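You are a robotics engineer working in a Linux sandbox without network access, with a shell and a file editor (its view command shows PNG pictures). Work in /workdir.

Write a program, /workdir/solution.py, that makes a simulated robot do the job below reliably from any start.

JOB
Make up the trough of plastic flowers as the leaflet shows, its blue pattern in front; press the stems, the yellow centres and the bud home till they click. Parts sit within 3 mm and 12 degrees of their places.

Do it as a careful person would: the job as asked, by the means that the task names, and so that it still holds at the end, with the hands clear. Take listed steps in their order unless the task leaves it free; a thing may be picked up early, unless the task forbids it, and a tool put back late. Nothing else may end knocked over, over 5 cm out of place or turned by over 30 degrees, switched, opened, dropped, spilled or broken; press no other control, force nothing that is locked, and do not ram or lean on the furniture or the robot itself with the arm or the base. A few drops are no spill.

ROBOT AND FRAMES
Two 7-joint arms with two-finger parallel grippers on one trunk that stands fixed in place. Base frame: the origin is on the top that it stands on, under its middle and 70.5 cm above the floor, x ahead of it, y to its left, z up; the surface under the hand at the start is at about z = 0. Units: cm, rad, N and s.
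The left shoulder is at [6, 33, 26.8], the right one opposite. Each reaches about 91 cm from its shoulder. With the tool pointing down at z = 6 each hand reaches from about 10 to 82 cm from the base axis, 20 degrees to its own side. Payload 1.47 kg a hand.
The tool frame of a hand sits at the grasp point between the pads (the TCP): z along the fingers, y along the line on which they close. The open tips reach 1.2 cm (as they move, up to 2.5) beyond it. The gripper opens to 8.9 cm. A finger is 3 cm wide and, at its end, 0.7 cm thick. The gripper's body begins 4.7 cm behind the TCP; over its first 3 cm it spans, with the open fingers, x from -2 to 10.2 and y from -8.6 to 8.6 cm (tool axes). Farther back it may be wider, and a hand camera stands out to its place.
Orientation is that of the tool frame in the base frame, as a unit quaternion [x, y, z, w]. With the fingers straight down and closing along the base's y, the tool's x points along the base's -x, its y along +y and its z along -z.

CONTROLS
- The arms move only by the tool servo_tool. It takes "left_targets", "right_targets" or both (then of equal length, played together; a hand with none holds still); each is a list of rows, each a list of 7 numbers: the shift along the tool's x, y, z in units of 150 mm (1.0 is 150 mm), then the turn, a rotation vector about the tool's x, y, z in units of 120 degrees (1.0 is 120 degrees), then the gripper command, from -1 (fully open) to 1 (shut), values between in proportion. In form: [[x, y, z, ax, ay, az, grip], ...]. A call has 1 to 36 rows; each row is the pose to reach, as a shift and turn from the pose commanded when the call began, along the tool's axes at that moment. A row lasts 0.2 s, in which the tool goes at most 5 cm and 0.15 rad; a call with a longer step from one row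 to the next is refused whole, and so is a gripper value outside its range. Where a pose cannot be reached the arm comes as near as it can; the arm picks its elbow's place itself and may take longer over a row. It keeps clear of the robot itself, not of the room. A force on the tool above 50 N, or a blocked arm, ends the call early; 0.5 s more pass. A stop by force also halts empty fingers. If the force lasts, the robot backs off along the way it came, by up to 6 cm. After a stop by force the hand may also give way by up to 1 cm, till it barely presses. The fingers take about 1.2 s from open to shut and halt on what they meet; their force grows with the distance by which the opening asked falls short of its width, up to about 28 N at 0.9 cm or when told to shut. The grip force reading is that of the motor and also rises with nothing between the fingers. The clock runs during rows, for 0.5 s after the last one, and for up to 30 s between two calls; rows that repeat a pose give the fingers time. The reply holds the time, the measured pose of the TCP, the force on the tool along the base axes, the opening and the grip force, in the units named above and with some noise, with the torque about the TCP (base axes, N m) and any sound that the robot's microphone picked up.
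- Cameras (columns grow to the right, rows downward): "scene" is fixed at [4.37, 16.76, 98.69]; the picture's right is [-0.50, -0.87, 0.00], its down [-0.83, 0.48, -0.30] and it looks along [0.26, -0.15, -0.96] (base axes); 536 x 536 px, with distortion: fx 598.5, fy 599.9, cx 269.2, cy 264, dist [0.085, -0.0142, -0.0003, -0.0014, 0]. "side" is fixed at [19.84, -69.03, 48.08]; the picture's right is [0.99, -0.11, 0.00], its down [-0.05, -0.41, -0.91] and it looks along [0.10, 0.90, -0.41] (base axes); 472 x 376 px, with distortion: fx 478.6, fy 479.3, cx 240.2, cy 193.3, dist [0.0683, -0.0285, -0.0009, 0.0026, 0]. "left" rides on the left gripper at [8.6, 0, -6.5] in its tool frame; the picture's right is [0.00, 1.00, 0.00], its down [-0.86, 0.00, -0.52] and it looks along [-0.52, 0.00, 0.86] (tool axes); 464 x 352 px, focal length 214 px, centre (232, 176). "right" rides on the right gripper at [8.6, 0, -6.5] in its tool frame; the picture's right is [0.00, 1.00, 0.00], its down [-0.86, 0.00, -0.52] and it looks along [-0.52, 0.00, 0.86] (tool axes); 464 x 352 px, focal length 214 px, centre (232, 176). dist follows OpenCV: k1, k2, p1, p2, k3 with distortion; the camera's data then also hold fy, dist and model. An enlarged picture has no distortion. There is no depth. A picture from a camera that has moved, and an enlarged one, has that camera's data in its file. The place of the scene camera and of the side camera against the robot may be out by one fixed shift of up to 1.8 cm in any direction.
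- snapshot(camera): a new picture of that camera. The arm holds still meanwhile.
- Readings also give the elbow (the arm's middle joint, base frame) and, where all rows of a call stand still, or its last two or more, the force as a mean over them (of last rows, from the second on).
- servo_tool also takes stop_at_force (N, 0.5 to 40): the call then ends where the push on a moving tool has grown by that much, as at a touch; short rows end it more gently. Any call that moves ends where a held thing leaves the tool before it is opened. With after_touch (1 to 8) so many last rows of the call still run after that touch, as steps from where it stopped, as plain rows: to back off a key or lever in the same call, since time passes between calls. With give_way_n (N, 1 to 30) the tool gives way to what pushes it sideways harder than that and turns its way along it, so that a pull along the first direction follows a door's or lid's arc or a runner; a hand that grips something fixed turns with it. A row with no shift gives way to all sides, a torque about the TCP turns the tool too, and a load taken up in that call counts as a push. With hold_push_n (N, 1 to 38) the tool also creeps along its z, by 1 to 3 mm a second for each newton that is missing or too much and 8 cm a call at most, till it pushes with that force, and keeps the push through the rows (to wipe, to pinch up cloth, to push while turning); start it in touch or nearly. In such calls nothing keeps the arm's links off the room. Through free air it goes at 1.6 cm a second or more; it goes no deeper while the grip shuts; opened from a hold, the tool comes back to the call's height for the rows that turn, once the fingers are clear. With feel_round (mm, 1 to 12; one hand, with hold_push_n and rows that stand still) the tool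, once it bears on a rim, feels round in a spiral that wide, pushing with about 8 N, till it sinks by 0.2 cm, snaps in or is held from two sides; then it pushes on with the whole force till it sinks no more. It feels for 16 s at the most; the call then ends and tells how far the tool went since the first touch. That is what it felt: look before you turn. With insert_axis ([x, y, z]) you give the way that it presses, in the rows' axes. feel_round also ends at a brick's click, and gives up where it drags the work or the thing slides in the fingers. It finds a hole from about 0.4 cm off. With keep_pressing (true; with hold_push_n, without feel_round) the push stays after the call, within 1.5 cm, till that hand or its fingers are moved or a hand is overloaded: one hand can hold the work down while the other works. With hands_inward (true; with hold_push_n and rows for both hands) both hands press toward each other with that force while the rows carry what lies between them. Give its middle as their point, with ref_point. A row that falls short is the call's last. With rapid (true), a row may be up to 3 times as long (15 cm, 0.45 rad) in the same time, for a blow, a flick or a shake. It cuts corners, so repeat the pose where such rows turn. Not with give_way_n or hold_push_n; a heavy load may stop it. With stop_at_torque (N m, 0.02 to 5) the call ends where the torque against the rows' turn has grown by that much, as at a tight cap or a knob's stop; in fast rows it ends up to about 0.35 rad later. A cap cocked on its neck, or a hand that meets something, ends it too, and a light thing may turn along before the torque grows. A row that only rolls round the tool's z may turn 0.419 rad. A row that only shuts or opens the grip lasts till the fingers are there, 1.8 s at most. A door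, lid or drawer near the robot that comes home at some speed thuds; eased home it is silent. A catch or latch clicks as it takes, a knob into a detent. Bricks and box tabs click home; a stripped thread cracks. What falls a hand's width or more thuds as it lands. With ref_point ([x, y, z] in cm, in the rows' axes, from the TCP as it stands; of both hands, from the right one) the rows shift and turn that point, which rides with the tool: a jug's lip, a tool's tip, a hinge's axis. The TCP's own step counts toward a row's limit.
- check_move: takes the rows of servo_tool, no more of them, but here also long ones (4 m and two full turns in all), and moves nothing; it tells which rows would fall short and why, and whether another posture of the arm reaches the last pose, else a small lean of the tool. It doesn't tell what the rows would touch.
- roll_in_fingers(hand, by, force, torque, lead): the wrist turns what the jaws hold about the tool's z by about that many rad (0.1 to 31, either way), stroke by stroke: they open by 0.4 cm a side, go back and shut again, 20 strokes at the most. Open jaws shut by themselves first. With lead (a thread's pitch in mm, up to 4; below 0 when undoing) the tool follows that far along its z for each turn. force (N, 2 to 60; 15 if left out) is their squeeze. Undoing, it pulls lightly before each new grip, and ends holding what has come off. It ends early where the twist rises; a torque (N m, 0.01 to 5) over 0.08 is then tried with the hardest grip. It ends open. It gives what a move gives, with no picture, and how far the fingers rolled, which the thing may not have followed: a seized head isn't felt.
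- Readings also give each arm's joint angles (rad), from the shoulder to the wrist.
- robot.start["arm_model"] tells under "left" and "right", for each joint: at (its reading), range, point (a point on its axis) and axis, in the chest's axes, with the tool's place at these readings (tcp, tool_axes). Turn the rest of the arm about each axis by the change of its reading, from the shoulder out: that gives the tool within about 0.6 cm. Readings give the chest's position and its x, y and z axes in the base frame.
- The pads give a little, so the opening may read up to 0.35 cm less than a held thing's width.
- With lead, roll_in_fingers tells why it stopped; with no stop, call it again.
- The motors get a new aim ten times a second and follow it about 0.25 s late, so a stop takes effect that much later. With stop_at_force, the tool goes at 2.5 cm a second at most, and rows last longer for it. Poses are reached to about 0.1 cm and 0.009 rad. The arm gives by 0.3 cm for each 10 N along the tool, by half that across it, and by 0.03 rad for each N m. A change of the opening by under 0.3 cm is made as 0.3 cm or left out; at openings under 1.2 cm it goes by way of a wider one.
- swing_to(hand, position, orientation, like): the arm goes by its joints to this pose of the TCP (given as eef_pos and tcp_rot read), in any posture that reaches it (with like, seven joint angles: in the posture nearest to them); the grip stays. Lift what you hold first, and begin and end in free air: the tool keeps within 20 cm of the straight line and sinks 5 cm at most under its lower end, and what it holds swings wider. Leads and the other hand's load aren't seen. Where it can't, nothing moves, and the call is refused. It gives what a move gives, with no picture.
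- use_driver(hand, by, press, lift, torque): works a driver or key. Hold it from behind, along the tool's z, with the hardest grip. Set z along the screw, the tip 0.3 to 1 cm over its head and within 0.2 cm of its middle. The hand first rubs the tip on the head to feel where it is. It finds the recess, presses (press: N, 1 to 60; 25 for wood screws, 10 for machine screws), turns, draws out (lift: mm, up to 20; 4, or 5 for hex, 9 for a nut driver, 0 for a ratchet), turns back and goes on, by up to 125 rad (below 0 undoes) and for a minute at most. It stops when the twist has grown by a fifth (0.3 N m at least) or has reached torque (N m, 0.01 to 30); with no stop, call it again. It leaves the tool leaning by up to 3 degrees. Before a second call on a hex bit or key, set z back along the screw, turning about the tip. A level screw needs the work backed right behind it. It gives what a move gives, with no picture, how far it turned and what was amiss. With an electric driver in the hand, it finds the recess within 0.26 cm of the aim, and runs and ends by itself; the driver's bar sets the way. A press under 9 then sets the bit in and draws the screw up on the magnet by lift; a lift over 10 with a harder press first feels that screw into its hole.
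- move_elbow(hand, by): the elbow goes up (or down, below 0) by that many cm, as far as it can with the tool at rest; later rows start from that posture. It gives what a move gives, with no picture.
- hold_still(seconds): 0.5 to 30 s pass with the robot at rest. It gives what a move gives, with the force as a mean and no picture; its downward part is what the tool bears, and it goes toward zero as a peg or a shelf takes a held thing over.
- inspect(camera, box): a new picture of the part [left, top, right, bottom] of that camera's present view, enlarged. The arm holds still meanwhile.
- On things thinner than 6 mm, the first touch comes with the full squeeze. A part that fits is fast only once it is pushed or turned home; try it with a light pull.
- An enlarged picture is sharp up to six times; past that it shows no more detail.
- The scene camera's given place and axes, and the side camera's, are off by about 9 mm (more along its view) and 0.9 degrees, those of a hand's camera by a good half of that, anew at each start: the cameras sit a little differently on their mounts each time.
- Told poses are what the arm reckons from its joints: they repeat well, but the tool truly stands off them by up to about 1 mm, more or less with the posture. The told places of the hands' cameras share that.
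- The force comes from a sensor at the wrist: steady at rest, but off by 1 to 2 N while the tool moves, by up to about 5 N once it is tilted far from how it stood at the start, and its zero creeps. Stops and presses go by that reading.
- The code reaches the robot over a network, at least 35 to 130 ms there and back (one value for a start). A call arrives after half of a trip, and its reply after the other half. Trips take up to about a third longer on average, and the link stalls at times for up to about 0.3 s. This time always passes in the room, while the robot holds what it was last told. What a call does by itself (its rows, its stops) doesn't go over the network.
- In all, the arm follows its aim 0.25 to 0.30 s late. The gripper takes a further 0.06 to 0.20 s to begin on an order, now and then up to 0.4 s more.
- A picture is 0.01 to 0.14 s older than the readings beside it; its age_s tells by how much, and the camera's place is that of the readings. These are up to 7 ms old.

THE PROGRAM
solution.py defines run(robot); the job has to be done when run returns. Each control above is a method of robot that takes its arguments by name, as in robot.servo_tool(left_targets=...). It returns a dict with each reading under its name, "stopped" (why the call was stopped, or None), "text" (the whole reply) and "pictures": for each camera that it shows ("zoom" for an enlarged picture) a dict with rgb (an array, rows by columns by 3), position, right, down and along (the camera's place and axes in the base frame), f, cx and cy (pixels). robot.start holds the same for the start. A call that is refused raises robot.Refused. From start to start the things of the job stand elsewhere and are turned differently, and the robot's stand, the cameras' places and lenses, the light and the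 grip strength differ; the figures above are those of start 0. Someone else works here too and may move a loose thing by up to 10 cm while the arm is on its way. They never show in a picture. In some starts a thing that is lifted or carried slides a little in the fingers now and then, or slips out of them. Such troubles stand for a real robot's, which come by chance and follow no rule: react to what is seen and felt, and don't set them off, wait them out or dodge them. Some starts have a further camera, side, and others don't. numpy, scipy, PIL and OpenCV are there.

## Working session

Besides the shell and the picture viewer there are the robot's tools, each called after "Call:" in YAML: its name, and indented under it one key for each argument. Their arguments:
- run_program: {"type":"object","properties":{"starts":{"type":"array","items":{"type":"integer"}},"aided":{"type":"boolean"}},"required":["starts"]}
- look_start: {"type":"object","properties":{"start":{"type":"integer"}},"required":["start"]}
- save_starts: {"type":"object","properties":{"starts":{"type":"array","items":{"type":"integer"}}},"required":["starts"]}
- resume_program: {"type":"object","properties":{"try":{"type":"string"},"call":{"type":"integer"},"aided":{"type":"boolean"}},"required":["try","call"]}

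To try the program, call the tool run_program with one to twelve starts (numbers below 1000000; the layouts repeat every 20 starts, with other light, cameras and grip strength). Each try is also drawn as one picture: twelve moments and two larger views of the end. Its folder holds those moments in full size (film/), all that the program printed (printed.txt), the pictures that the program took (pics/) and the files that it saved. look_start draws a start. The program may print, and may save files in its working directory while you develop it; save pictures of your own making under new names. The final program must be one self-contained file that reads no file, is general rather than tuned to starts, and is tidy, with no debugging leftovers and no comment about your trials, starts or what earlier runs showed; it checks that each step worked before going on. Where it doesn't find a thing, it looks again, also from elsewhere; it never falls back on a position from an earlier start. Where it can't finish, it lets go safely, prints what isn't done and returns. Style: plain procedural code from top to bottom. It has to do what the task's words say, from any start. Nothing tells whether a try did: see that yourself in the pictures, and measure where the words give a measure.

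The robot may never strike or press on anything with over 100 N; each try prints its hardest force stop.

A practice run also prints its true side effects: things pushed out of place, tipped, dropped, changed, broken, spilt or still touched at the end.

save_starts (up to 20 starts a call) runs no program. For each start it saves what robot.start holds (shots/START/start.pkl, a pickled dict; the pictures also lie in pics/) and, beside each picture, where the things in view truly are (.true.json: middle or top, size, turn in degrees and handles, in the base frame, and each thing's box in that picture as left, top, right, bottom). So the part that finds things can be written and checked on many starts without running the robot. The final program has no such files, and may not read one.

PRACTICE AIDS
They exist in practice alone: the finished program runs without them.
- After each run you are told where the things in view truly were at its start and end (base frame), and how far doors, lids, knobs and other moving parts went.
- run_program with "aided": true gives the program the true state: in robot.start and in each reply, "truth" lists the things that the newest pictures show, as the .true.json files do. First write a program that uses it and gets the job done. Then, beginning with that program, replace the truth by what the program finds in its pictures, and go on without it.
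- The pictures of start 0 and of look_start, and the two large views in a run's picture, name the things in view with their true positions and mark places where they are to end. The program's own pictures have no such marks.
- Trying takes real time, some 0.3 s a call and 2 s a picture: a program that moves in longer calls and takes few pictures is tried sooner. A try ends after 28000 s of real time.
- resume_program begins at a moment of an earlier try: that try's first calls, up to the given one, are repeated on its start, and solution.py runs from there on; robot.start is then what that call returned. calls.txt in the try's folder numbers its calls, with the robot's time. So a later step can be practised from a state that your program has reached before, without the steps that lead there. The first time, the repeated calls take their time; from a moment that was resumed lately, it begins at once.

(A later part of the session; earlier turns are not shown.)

View /workdir/dev/v.png

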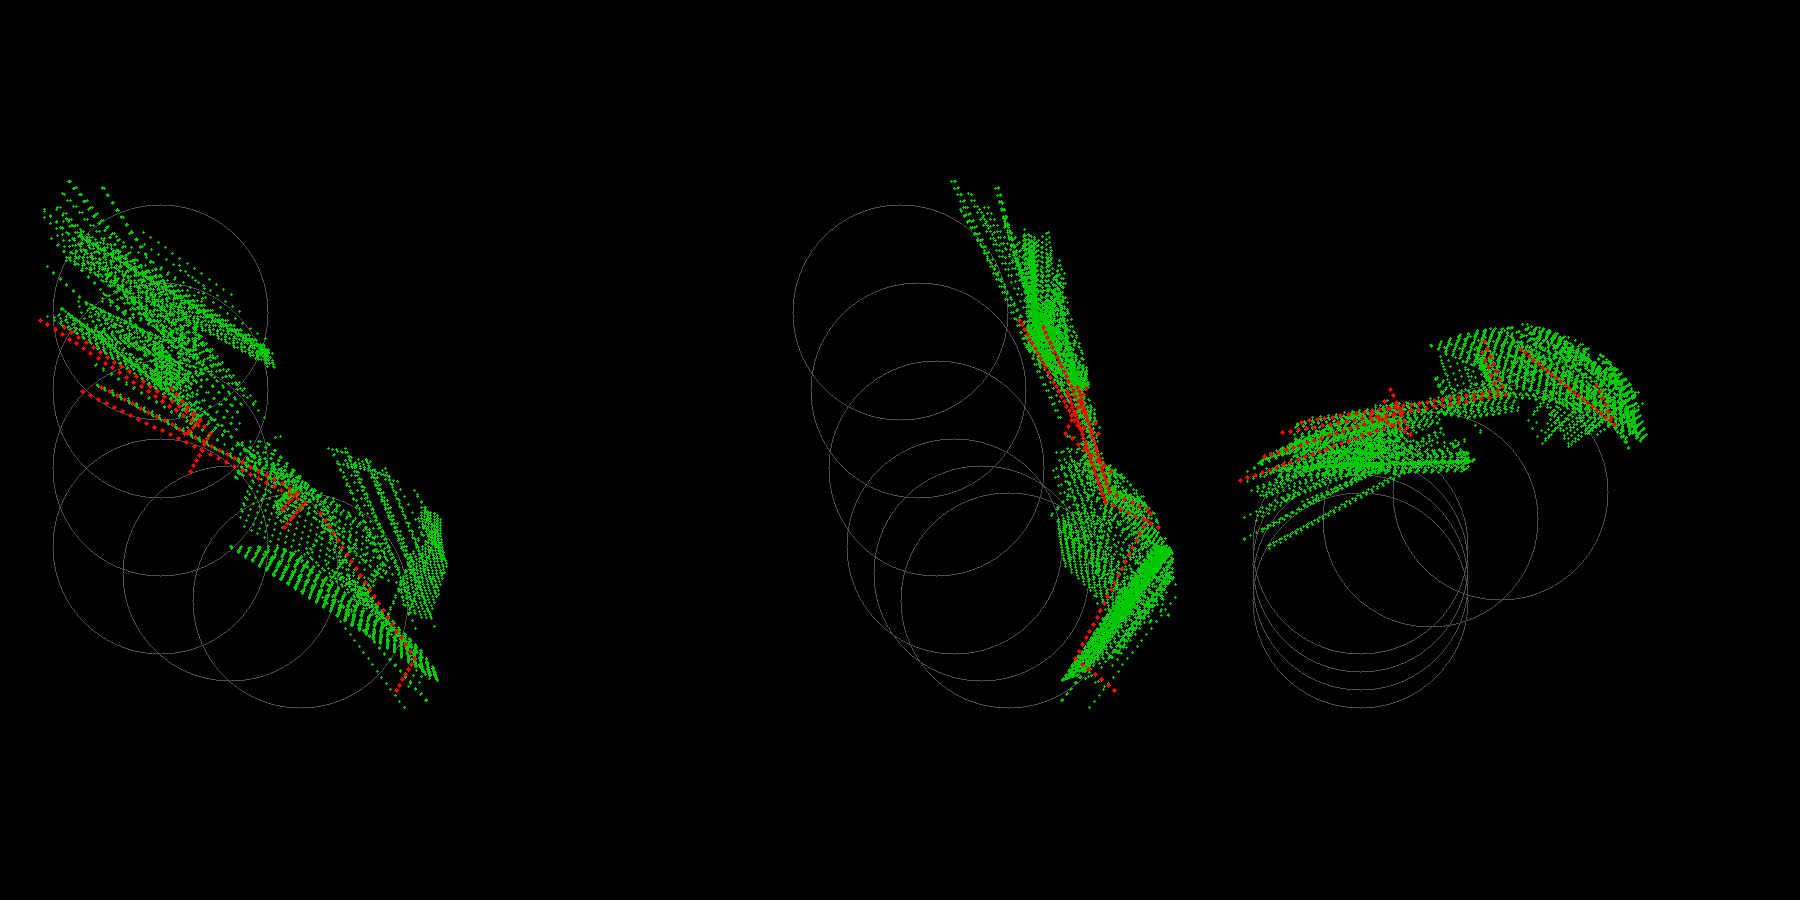

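```bash
cd /workdir && wc -l src/* && cat src/00_head.py src/10_arms.py src/30_move.py
```

```text
    93 src/00_head.py
   162 src/10_arms.py
    73 src/20_mesh.py
    56 src/25_shapes.py
   349 src/30_move.py
   268 src/40_see.py
   176 src/50_survey.py
   176 src/55_find.py
    43 src/58_places.py
   218 src/60_plan.py
   315 src/70_handle.py
   193 src/80_job.py
  2122 total
"""Make up the trough of plastic flowers as the leaflet shows.

Units are cm, N and degrees (joint angles in rad). A pose is a 4 x 4 matrix.
The file runs from the bottom layer up: poses, the arms, the shapes of the
parts, clearance and moves, seeing, handling, and last the job itself.
"""
from collections import Counter
from contextlib import suppress
from functools import cache, lru_cache
from itertools import combinations, product

import cv2
import numpy as np
from scipy import ndimage
from scipy.optimize import least_squares, linear_sum_assignment
from scipy.spatial import cKDTree
from scipy.spatial.distance import cdist
from scipy.spatial.transform import Rotation

HANDS = ('left', 'right')
UP = np.array([0., 0., 1.])
NOW = {}      # the robot, its latest readings and the place of the bench
ARMS = {}     # per hand: joints, camera mount, opening and load
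THINGS = []   # what has been found: dicts with kind, colour and pose


class Trouble(Exception):
    """A step did not work out; the caller may try it anew."""


SETBACKS = (Trouble, ValueError, IndexError, cv2.error)   # the last three come of pictures that show too little


# ---------------------------------------------------------------- poses

def frame(place=(0, 0, 0), axes=np.eye(3)):
    pose = np.eye(4)
    pose[:3, :3], pose[:3, 3] = axes, place
    return pose


def turned(axis, degrees):
    return frame(axes=Rotation.from_euler(axis, degrees, degrees=True).as_matrix())


def shifted(pose, by):
    return frame(pose[:3, 3] + by, pose[:3, :3])


def nudged(pose, change):
    return pose @ frame(change[:3], Rotation.from_rotvec(change[3:]).as_matrix())


def inv(pose):
    return frame(-pose[:3, :3].T @ pose[:3, 3], pose[:3, :3].T)


def carry(pose, points):
    return np.asarray(points, float) @ pose[:3, :3].T + pose[:3, 3]


def unit(vectors):
    return vectors / (np.linalg.norm(vectors, axis=-1, keepdims=True) + 1e-12)


def apart(a, b):
    """Distance and angle between two poses."""
    step = inv(a) @ b
    return np.linalg.norm(step[:3, 3]), np.degrees(Rotation.from_matrix(step[:3, :3]).magnitude())


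def straight(a, b, pace):
    """Poses on the straight way from a to b, at most pace cm, or five times as many degrees, apart."""
    turn, count = Rotation.from_matrix((inv(a) @ b)[:3, :3]).as_rotvec(), int(np.dot(apart(a, b), [1, 0.2]) / pace) + 1
    return [shifted(nudged(a, np.r_[0, 0, 0, turn * share]), (b - a)[:3, 3] * share) for share in np.linspace(0, 1, count + 1)[1:]]


def tilt(pose):
    return np.degrees(np.arccos(np.clip(pose[2, 2], -1, 1)))


def heading(pose):
    return np.degrees(np.arctan2(pose[1, 0] - pose[0, 1], pose[0, 0] + pose[1, 1]))


def wrapped(degrees, period=360.):
    return (degrees + period / 2) % period - period / 2


def downward(yaw, lean=0., roll=0.):
    """Tool pointing down with its camera toward yaw; lean raises the camera."""
    return turned('z', yaw) @ turned('x', 180) @ turned('y', lean) @ turned('x', roll)


# ---------------------------------------------------------------- the arms

UPPER_ARM = np.array([5.25, 0, 29.3])
FOREARM = np.array([-7.75, 0, 34.25])
WRIST = np.array([-7.6, 0, 24.68])
HINGES = (2, 1, 2, 1, 2, 1, 2)
WIDEST = 8.9
# Within these joint angles the elbow is up and the wrist is not flipped.
NATURAL = np.array([[-2.3, 2.3], [-1.5, 1.8], [-1.2, 1.2], [0.5, 3.1], [-1.7, 1.7], [-0.3, 2.9], [-3.0, 3.0]])


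def about_z(angle):
    c, s, o = np.cos(angle), np.sin(angle), np.zeros(len(angle))
    return np.stack([c, -s, o, s, c, o, o, o, o + 1], -1).reshape(-1, 3, 3)


def about_y(angle):
    c, s, o = np.cos(angle), np.sin(angle), np.zeros(len(angle))
    return np.stack([c, o, s, o, o + 1, o, -s, o, c], -1).reshape(-1, 3, 3)


def read_arms(start):
    for hand in HANDS:
        model = start['arm_model'][hand]
        back, signs = np.eye(3), []
        for axis, at, k in zip(model['axis'], model['at'], HINGES):
            signs.append(np.sign((back @ axis)[k]))
            back = back @ Rotation.from_rotvec(-at * unit(np.array(axis))).as_matrix()
        ARMS[hand] = dict(
            signs=np.array(signs), range=np.array(model['range']),
            shoulder=np.array(model['point'][0]) + start['chest position'],
            roll=np.radians(heading(back @ np.array(model['tool_axes']).T)),
            gap=start[hand + '_finger_gap'], load=None, mount=np.eye(4))


def links(hand, joints):
    """Origins and axes of the seven links, for each row of joint angles."""
    arm = ARMS[hand]
    t = np.atleast_2d(joints) * arm['signs']
    axes = [about_z(t[:, 0])]
    for k in range(1, 6):
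        axes.append(axes[-1] @ (about_y if k % 2 else about_z)(t[:, k]))
    axes.append(axes[-1] @ about_z(t[:, 6] + arm['roll']))
    shoulder = np.tile(arm['shoulder'], (len(t), 1))
    elbow = shoulder + axes[2] @ UPPER_ARM
    wrist = elbow + axes[3] @ FOREARM
    origins = [shoulder, shoulder, elbow, elbow, wrist, wrist, wrist + axes[5] @ WRIST]
    return np.stack(origins, 1), np.stack(axes, 1)


def tool_at(hand, joints):
    origins, axes = links(hand, joints)
    return frame(origins[0, 6], axes[0, 6])


def spare(joints, limits):
    """How far each joint is from the nearer of its limits."""
    return np.minimum(joints - limits[:, 0], limits[:, 1] - joints)


def postures(hand, pose, count=240):
    """Joint angles that give this tool pose, sampled along the last joint."""
    arm = ARMS[hand]
    t7 = np.linspace(-3.0, 3.0, count)
    sixth = pose[:3, :3] @ about_z(-t7 - arm['roll'])
    line = pose[:3, 3] - sixth @ WRIST - arm['shoulder']
    span = np.linalg.norm(line, axis=1)
    a, b = np.linalg.norm(UPPER_ARM), np.linalg.norm(FOREARM)
    bend = (span ** 2 - a ** 2 - b ** 2) / (2 * a * b)
    t4 = np.arctan2(*UPPER_ARM[::2]) - np.arctan2(*FOREARM[::2]) + np.arccos(np.clip(bend, -1, 1))
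    chord = UPPER_ARM + about_y(t4) @ FOREARM
    slant = np.arctan2(chord[:, 0], chord[:, 2])
    aim = about_z(np.arctan2(line[:, 1], line[:, 0])) @ about_y(np.arccos(line[:, 2] / span))
    y = np.einsum('nji,nj->ni', aim, sixth[:, :, 1])
    swivel = -np.cos(t4 - slant) * y[:, 2] / (np.sin(t4 - slant) * np.hypot(y[:, 0], y[:, 1]) + 1e-12)
    found = []
    for side in (1, -1):
        psi = np.arctan2(y[:, 1], y[:, 0]) + side * np.arccos(np.clip(swivel, -1, 1))
        third = aim @ about_z(psi) @ about_y(-slant)
        rest = np.swapaxes(third @ about_y(t4), 1, 2) @ sixth
        t5, t6 = np.arctan2(-rest[:, 0, 1], rest[:, 1, 1]), np.arctan2(-rest[:, 2, 0], rest[:, 2, 2])
        for s in (1, -1):
            t1 = np.arctan2(s * third[:, 1, 2], s * third[:, 0, 2])
            t2 = s * np.arccos(np.clip(third[:, 2, 2], -1, 1))
            t3 = np.arctan2(s * third[:, 2, 1], -s * third[:, 2, 0])
            joints = np.stack([t1, t2, t3, t4, t5, t6, t7], 1) * arm['signs']
            found.append(joints[(spare(joints, arm['range']) > 0.12).all(1) & (abs(bend) < 0.985) & (abs(swivel) < 1)])
    return np.concatenate(found)


def leverage(origins, axes):
    """How the tool shifts (in units of 30 cm) and turns as each joint turns."""
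    hinges = axes[:, range(7), :, HINGES].transpose(1, 0, 2)
    return np.concatenate([np.cross(hinges, origins[:, 6:] - origins) / 30, hinges], 2).transpose(0, 2, 1)


def agility(hand, joints):
    """About 0.3 in a handy posture; near 0 where the tool can hardly move in some direction."""
    return np.linalg.svd(leverage(*links(hand, joints)), compute_uv=False)[:, -1]


def led(hand, joints, poses):
    """The postures that the arm takes up, from each of these, as its tool is led through poses close together.

    It turns its joints as little as it can.
    """
    joints, found = np.atleast_2d(joints), []
    for pose in poses:
        for _ in range(2):
            origins, axes = links(hand, joints)
            miss = np.c_[(pose[:3, 3] - origins[:, 6]) / 30, np.cross(axes[:, 6], pose[:3, :3], axisa=1, axisb=0).sum(1) / 2]
            lever = leverage(origins, axes)
            pull = np.linalg.solve(lever @ lever.transpose(0, 2, 1) + 1e-4 * np.eye(6), miss[..., None])
            joints = joints + (lever * pull).sum(1) * ARMS[hand]['signs']
        found.append(joints)
    return np.array(found)


def tip_reach(gap):
    """How far the finger tips stand beyond the tool point at this opening."""
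    return np.sqrt(5.5 ** 2 - (gap / 2 - 0.9) ** 2) - 3.0


def chain(points, radius):
    """Balls (x, y, z, r) along a broken line."""
    balls = [[*points[0], radius]]
        count = int(np.ceil(np.linalg.norm(np.subtract(b, a)) / radius))
        balls += [[*p, radius] for p in np.linspace(a, b, count + 1)[1:]]
    return balls


ARM_HULL = [
    (1, chain([(0, 0, 0), (0, -8, 0), (0, -8, 9), (0, 0, 13), (0, 0, 20)], 5.5)),
    (2, chain([(-5.25, 0, -9), (-3, -5, -4), (0, -6, 0)], 5.5)),
    (3, chain([(0, 6, 0), (-7.75, 3, 3), (-7.75, 0, 16)], 6.0)),
    (4, chain([(0, 0, -18), (0, 8, -9), (0, 8, 0), (0, -2, 0)], 4.8)),
    (5, chain([(0, 0, 0), (-7.6, 0, 0)], 5.3) + chain([(-7.6, 0, 4), (-7.6, 0, 9)], 4.6))]
ARM_LINK = np.array([k for k, balls in ARM_HULL for _ in balls])
ARM_BALLS = np.array([ball for _, balls in ARM_HULL for ball in balls], float)


@lru_cache(maxsize=200)
def hand_balls(gap):
    """The gripper, its fingers and its camera as balls in the tool frame."""
    tip, y = tip_reach(gap), gap / 2
    half = chain([(x, y + 0.35, tip - z) for x, z in ((-1.15, 3.7), (-1.15, 0.36), (1.15, 0.36), (1.15, 3.7))], 0.36)
    half += chain([(0, y + 0.7, tip - 1.3), (0, y + 0.7, tip - 3.7)], 0.7)
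    for x in (-0.6, 0.6):
        half += chain([(x, y + 1.3, tip - 4.9), (x, y + 2.8, tip - 6.0), (x / 3, 4.1 + 0.36 * gap, tip - 7.0)], 1.3)
        half += [[x, 1.1, -6.7, 2.2], [x, 3.3, -6.7, 2.2]]
    half += [[0, 0.7, -9.5, 3.4], [0, 2.2, -9.5, 3.4], [0, 1.5, -13, 4.0]]
    middle = [[-4.2, 0, -9, 2.3], [-4.2, 0, -11.3, 2.3], [8.9, 0, -7.0, 2.3], [6.2, 0, -10.2, 1.4]]
    return np.vstack([half, np.array(half) * [1, -1, 1, 1], middle])


def arm_points(hand, joints):
    origins, axes = links(hand, joints)
    centres = ARM_BALLS[:, :3] * [1, 1 if hand == 'left' else -1, 1]
    return origins[:, ARM_LINK] + np.einsum('nkij,kj->nki', axes[:, ARM_LINK], centres)


# ---------------------------------------------------------------- clearance

BOARD_TOP = 0.8
# A zone is the pose of its middle and its half sizes. Those of the furniture are given from
# the bench frame, which lies on the table under the trough's place on the board.
FURNITURE = [
    (frame([2.45, 46.75, 0]) @ turned('z', -9.4), (11, 16.8, 41.5)),   # trolley
    (frame([26.75, 52.5, 0]) @ turned('z', 4), (8.8, 20.3, 110)),      # shelves
    (frame([6, -45, 0]), (17, 15.5, 7.5)),                             # mallet and box
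    (frame([38.5, -53.5, 0]), (21.5, 16.5, 30)),                       # cans and bottle
    (frame([30.1, 2, 11.1]) @ turned('y', 27), (5, 21.2, 15.5))]       # leaflet
BOARD = (frame([3, 0, 0]), (14.5, 27, BOARD_TOP))
TABLE = (frame([45, 15, -5]), (55, 105, 5))
POST = (frame([0.25, 0, 0]), (8.25, 6, 110))
FREE_AIR = 1.2
STIFF = 0.1


def on_bench(zones):
    return [(NOW['bench'] @ pose, half) for pose, half in zones]


def points_of(things):
    return np.vstack([carry(thing['pose'], SHAPES[thing['kind']]['cloud']) for thing in things] + [[0, 0, -99]])


def all_but(*things):
    """The things that stand about, less these and less what a hand holds."""
    left_out = [*things, *(ARMS[hand]['load'] for hand in HANDS)]
    return [thing for thing in THINGS if not any(thing is other for other in left_out)]


def forget(thing):
    THINGS[:] = [other for other in THINGS if other is not thing]


def surroundings(hand, things, parked=False):
    """All that this hand's arm has to keep off: zones, points of things, the robot."""
    other = HANDS[hand == 'left']
    joints = ARMS[other]['park'] if parked else joints_now(other)
    balls = hand_balls(WIDEST)[::4]
    robot = [np.c_[arm_points(other, joints)[0], ARM_BALLS[:, 3] + 0.6],
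             np.c_[carry(tool_at(other, joints), balls[:, :3]), balls[:, 3] + 1.5]]
    for x, y, z in (ARMS[h]['shoulder'] for h in HANDS):
        robot.append(chain([(x, y, 0), (x, y, 4), (x, y, 8)], 7.2) + chain([(x, y, 13), (x, y, z - 6)], 6.0))
    # The fingers are to stay out of the small cups, whose petals would catch on them.
    lid = np.vstack([lathe([(radius, 1.8)])[0][0] for radius in (0.9, 1.3, 1.7)])
    points = np.vstack([points_of(things), *(carry(thing['pose'], lid) for thing in things if thing['kind'] == 'small' and 'hole' in thing)])
    return dict(zones=[(inv(pose), half) for pose, half in on_bench(FURNITURE + [BOARD] + NOW['unknown']) + [TABLE, POST]],
                things=cKDTree(points), sketch=cKDTree(thinned(points, 0.8)), robot=np.vstack(robot), others=len(robot[0]) + len(robot[1]))


def room_at(points, radii, around, robot, enough=4.0):
    """Least gap between each set of balls and the surroundings, as far as it matters."""
    flat = points.reshape(-1, 3)
    reach = enough + radii.max()
    gap = around['sketch' if radii.min() > 4 else 'things'].query(flat, distance_upper_bound=reach)[0]
    robot = robot[np.linalg.norm(robot[:, :3] - np.clip(robot[:, :3], flat.min(0), flat.max(0)), axis=1) < reach + robot[:, 3]]
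    gap = np.minimum(gap, (cdist(flat, robot[:, :3]) - robot[:, 3]).min(1, initial=99))
    for inward, half in around['zones']:
        beyond = np.maximum(abs(carry(inward, flat)) - half, 0)
        gap = np.minimum(gap, np.sqrt(np.einsum('ij,ij->i', beyond, beyond)))
    return np.minimum((gap.reshape(points.shape[:2]) - radii).min(1), enough)


def hand_room(poses, balls, around, enough=4.0):
    poses = np.asarray(poses)
    points = np.einsum('nij,kj->nki', poses[:, :3, :3], balls[:, :3]) + poses[:, None, :3, 3]
    return room_at(points, balls[:, 3], around, around['robot'], enough)


def arm_room(hand, joints, around):
    """Least gap of the arm to its surroundings and to itself, for each row of joint angles."""
    points, far = arm_points(hand, joints), ARM_LINK >= 4
    room = np.minimum(room_at(points[:, far], ARM_BALLS[far, 3], around, around['robot']),
                      room_at(points[:, ~far], ARM_BALLS[~far, 3], around, around['robot'][:around['others']]))
    origins, axes = links(hand, joints)
    ends = origins[:, 6, None] + np.einsum('nij,kj->nki', axes[:, 6], [[0, 0, -2], [0, 0, -9], [8.9, 0, -7]])
    ends, radii = np.concatenate([ends, points[:, far]], 1), np.r_[3, 4.5, 2, ARM_BALLS[far, 3]]
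    own = np.linalg.norm(ends[:, :, None] - points[:, None, ARM_LINK == 1], axis=3) - radii[:, None] - 7.0
    return np.minimum(room, own.min((1, 2)))


def load_balls(thing, grasp):
    """Balls round a thing that is held; grasp is its pose in the tool frame."""
    cloud = thinned(SHAPES[thing['kind']]['cloud'], 0.7 + 0.8 * (thing['kind'] == 'trough'))
    return np.c_[carry(grasp, cloud), np.full(len(cloud), 0.1)]


def carried_balls(hand):
    """The hand with what it holds; a hanging stem gets room to slide down."""
    arm = ARMS[hand]
    balls = hand_balls(NOW['read'][hand + '_finger_gap'])
    if arm['load'] is None:
        return balls
    grasp = arm['load']['grasp']
    slid = [[*carry(grasp, -depth * UP), 0.5] for depth in range(1, 4 if arm['load']['kind'] in RODS and tilt(tool(hand) @ grasp) < 30 else 0)]
    return np.vstack([balls, load_balls(arm['load'], grasp), *slid])


def best_postures(hand, poses, around, first=None):
    """Postures for the first pose, best first, from which the arm can glide through all the poses; and their costs."""
    first = joints = postures(hand, poses[0], 120) if first is None else first
    usual = abs(first[:, 2]) + 0.6 * abs(first[:, 4]) + 0.15 * abs(first - joints_now(hand)).sum(1)
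    cost = usual
    for k, pose in enumerate(poses):
        if not len(first):
            break
        if k:
            joints = led(hand, joints, straight(poses[k - 1], pose, 6))[-1]
        nimble, room, slack = agility(hand, joints), arm_room(hand, joints, around), spare(joints, ARMS[hand]['range'])
        awkward = 6 * np.maximum(0.45 - slack, 0) + 6 * np.clip(-spare(joints, NATURAL), 0, 1)
        cost = np.maximum(cost, usual + awkward.sum(1) + 30 * np.maximum(0.22 - nimble, 0) + 1.5 * (4 - room))
        good = (nimble > STIFF) & (room > 0.5) & (slack.min(1) > 0.05)
        good &= np.linalg.norm(links(hand, joints)[0][:, 6] - pose[:3, 3], axis=1) < 0.6
        ranks = [n for n in np.argsort(cost) if good[n]][:80]
        first, joints, usual, cost = first[ranks], joints[ranks], usual[ranks], cost[ranks]
    return first, cost


def between(a, b):
    """Postures on the straight line from a to b, a small move of the tool apart."""
    return np.linspace(a, b, int(abs(b - a) @ [8, 8, 6, 6, 4, 4, 4] * 2.5) + 2)


def find_way(hand, goal, around, patience):
    """Postures that lead to the goal along straight, clear lines of the joints; two trees grow till they meet."""
    start, balls, chance = joints_now(hand), carried_balls(hand), NOW['chance']

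    def room(joints):
        origins, axes = links(hand, joints)
        poses = np.concatenate([axes[:, 6], origins[:, 6, :, None]], 2)
        return np.min([arm_room(hand, joints, around), hand_room(poses, balls, around), 14 * agility(hand, joints)], axis=0)

    ends = np.minimum(room(np.array([start, goal])) - 0.25, FREE_AIR)

    def clear(a, b, margin):
        for joints in (np.linspace(a, b, 7), between(a, b)):
            need = np.minimum(*(end + margin ** 2 * abs(joints - near).max(1) for end, near in zip(ends, (start, goal))))
            if (room(joints) < np.minimum(need, margin)).any():
                return False
        return True

    if clear(start, goal, 2.0):
        return [start, goal]
    trees = [[[start]], [[goal]]]
    for turn in range(patience):
        margin, side = 2.0 if turn < 250 else 1.1, turn % 2
        root = trees[side][0][0]
        if turn < 8:
            lifted = np.vstack([postures(hand, shifted(tool_at(hand, root), (5 + 3 * turn) * UP)), root])[:-1]
            aim = lifted[np.linalg.norm(lifted - root, axis=1).argmin()] if len(lifted) else root
        else:
            aim = root + (trees[1 - side][0][0] - root) * chance.uniform(0, 1, 7) ** 2 + chance.normal(0, chance.uniform(0.1, 0.7), 7)
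            aim = np.clip(aim, *(ARMS[hand]['range'] + [0.15, -0.15]).T)
        branch = min(trees[side], key=lambda way: np.linalg.norm(way[-1] - aim))
        stop = branch[-1] + (aim - branch[-1]) / max(1, np.linalg.norm(aim - branch[-1]) / chance.uniform(0.3, 1.5 + 2 * (turn < 8)))
        if not clear(branch[-1], stop, margin):
            continue
        trees[side].append([*branch, stop])
        for other in sorted(trees[1 - side], key=lambda way: np.linalg.norm(way[-1] - stop))[:3]:
            if clear(stop, other[-1], margin):
                way = [*branch, stop, *other[::-1]][::1 - 2 * side]
                short = [0]
                while short[-1] < len(way) - 1:
                    short.append(next(k for k in range(len(way) - 1, short[-1], -1) if k == short[-1] + 1 or clear(way[short[-1]], way[k], margin)))
                return [way[k] for k in short]
    return []


# ---------------------------------------------------------------- moves

def order(control, **arguments):
    """Call one of the robot's controls and keep its readings."""
    try:
        reply = getattr(NOW['robot'], control)(**arguments)
    except NOW['robot'].Refused as refusal:
        raise Trouble(f'{control} was refused: {refusal}') from None
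    if 'left_eef_pos' in reply:
        NOW['read'] = reply
    NOW['clicks'] += any(line.startswith('heard') and ('snap' in line or 'click' in line) for line in reply.get('text', '').splitlines())
    NOW['settled'] = control in ('hold_still', 'snapshot', 'inspect')
    return reply


def tool(hand):
    read = NOW['read']
    return frame(read[hand + '_eef_pos'], Rotation.from_quat(read[hand + '_tcp_rot']).as_matrix())


def joints_now(hand):
    return np.array(NOW['read'][hand + '_joint angles'], float)


def force(hand):
    return np.array(NOW['read'][hand + '_contact_force'], float)


def opening(hand):
    return NOW['read'][hand + '_finger_gap']


def gripping(hand):
    return opening(hand) > 0.35 and NOW['read'][hand + '_grasp_force'] > 2


def check_grip(hand):
    load = ARMS[hand]['load']
    if load is not None and not gripping(hand):
        ARMS[hand]['load'] = None
        forget(load)
        raise Trouble(f"the {load['colour']} {load['kind']} is not in the fingers")


def rows_for(hand, steps):
    """The arguments that take the tool through these steps from its present pose."""
    grip = np.clip(1 - 2 * ARMS[hand]['gap'] / WIDEST, -1, 1)
    steps = np.array(steps)
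    turns = Rotation.from_matrix(steps[:, :3, :3]).as_rotvec(degrees=True)
    return {hand + '_targets': np.c_[steps[:, :3, 3] / 15, turns / 120, [grip] * len(steps)].tolist()}


def servo(hand, step, pace=3.0, rest=0, **options):
    """Move by a step given in the tool frame, at most pace cm a row, then rest some rows."""
    shift, turn = step[:3, 3], Rotation.from_matrix(step[:3, :3]).as_rotvec()
    count = int(np.clip(np.ceil(max(np.linalg.norm(shift) / pace, np.linalg.norm(turn) / 0.1)), 1, 36 - rest))
    steps = [nudged(np.eye(4), np.r_[shift, turn] * k / count) for k in [*range(1, count + 1), *[count] * rest]]
    return order('servo_tool', **rows_for(hand, steps), **options)


def slide(hand, by, **options):
    """Shift the tool by a vector given in the base frame."""
    return servo(hand, frame(tool(hand)[:3, :3].T @ by), **options)


def glide(hand, pose, **options):
    """Go straight to a pose nearby."""
    return servo(hand, inv(tool(hand)) @ pose, **options)


def set_gap(hand, gap):
    ARMS[hand]['gap'] = float(np.clip(gap, 0, WIDEST))
    return servo(hand, np.eye(4))


def lead_through(hand, poses):
    """Lead the tool through poses that lie close together, in as few rows as its speed allows; returns whether it got there."""
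    rows = []
    for pose, following in zip(poses, [*poses[1:], None]):
        if following is None or np.max(np.divide(apart(rows[-1] if rows else tool(hand), following), [3.5, 5.7])) > 1:
            rows.append(pose)
    for k in range(0, len(rows), 28):
        stopped = order('servo_tool', **rows_for(hand, inv(tool(hand)) @ rows[k:k + 28]))['stopped']
        check_grip(hand)
        if stopped:
            raise Trouble(f'the {hand} arm was stopped on its way')
        if np.dot(apart(tool(hand), rows[k:k + 28][-1]), [1, 0.2]) > 1:
            return False
    return True


def take_posture(hand, joints):
    """Swing the elbow round to a posture nearby; returns whether the arm stands so now."""
    pose = tool_at(hand, joints)
    order('swing_to', hand=hand, position=pose[:3, 3].tolist(), like=joints.tolist(),
          orientation=Rotation.from_matrix(pose[:3, :3]).as_quat().tolist())
    check_grip(hand)
    return np.linalg.norm(np.ptp(links(hand, [joints, joints_now(hand)])[0], axis=0), axis=1).max() < 4


def travel(hand, way, around, will_do):
    """Lead the tool along a way; returns whether it got to the end.

    The arm picks its own postures. If they will not do, it is brought back to those of the way
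    now and then; that cannot be done while its upper arm stands straight up.
    """
    legs = [between(a, b)[1:] for a, b in zip(way, way[1:])]
    while legs:
        planned = np.vstack(legs)
        poses = [tool_at(hand, joints) for joints in planned]
        own = led(hand, joints_now(hand), poses)[:, 0]
        astray = (spare(own, ARMS[hand]['range']).min(1) < 0.06) | (agility(hand, own) < np.minimum(0.7 * agility(hand, planned), 2 * STIFF))
        astray |= arm_room(hand, own, around) < np.minimum(arm_room(hand, planned, around) - 0.5, 1.5)
        if astray.any() or not will_do(own[-1]):
            astray |= (abs(own - planned).max(1) > 0.3) & (abs(planned[:, 1]) > 0.1)
        count = np.append(astray[:len(legs[0])], True).argmax()
        if not lead_through(hand, poses[:count]) or count < len(legs[0]) and not take_posture(hand, planned[count]):
            return False
        legs = [leg for leg in (legs[0][count + 1:], *legs[1:]) if len(leg)]
    return will_do(joints_now(hand)) or take_posture(hand, way[-1])


def swing(hand, goals, will_do):
    """Go through free air to the first of these postures that there is a way to, or to another that will do as well."""
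    around = surroundings(hand, all_but())
    for patience, goal in product((250, 600, 2000), goals[:32:8]):
        way = find_way(hand, goal, around, patience)
        if way and travel(hand, way, around, will_do):
            return
    raise Trouble(f'there is no free way for the {hand} arm')


def choose_parking():
    """Each arm waits to its own side; the left one turns as far from the bench as its shoulder has room for."""
    ARMS['right']['park'] = np.array([-0.4, -0.6, 0, 2.0, 0, 1.7, 0]) * ARMS['right']['signs']
    sweep = np.array([[turn, -0.2, 0, 1.3, 0, 2.0, 0] for turn in np.arange(2.2, 0.9, -0.2)]) * ARMS['left']['signs']
    ARMS['left']['park'] = sweep[np.minimum(arm_room('left', sweep, surroundings('left', [], parked=True)), 2).argmax()]


def is_parked(hand):
    return apart(tool(hand), tool_at(hand, ARMS[hand]['park']))[0] < 3


def park(hand):
    if not is_parked(hand):
        swing(hand, [ARMS[hand]['park']], lambda joints: abs(joints - ARMS[hand]['park']).max() < (0.15 if hand == 'left' else 0.6))


def in_reach(hand, poses):
    """Whether the robot says that it can glide through these poses."""
    return 'fall short' not in order('check_move', **rows_for(hand, inv(tool(hand)) @ poses))['text']


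def go_to(hand, poses, gap=None):
    """Go to the first pose, in a posture from which the arm can glide through the others; returns whether the robot agrees."""
    park(HANDS[hand == 'left'])
    around = surroundings(hand, all_but())
    if gap is not None:
        if hand_room([tool(hand)], hand_balls(gap), around)[0] < 1:
            slide(hand, 4 * UP, stop_at_force=8)
        set_gap(hand, gap)
    goals, costs = best_postures(hand, poses, around)
    if not len(goals):
        return False

    def cost(joints):
        return min([np.inf, *best_postures(hand, poses, around, joints[None])[1]])

    swing(hand, goals, lambda joints: cost(joints) < costs[0] + 1.5)
    return cost(joints_now(hand)) < np.inf and in_reach(hand, poses)


def can_glide(hand, poses, around, room=0.8):
    """Whether the hand, with what it holds, can go straight through these poses from where it is."""
    poses = [tool(hand), *poses]
    path = [pose for a, b in zip(poses, poses[1:]) for pose in straight(a, b, 1)]
    return (hand_room(path, carried_balls(hand), around, 1.5).min() >= room
            and len(best_postures(hand, poses, around, joints_now(hand)[None])[0]) > 0)
```

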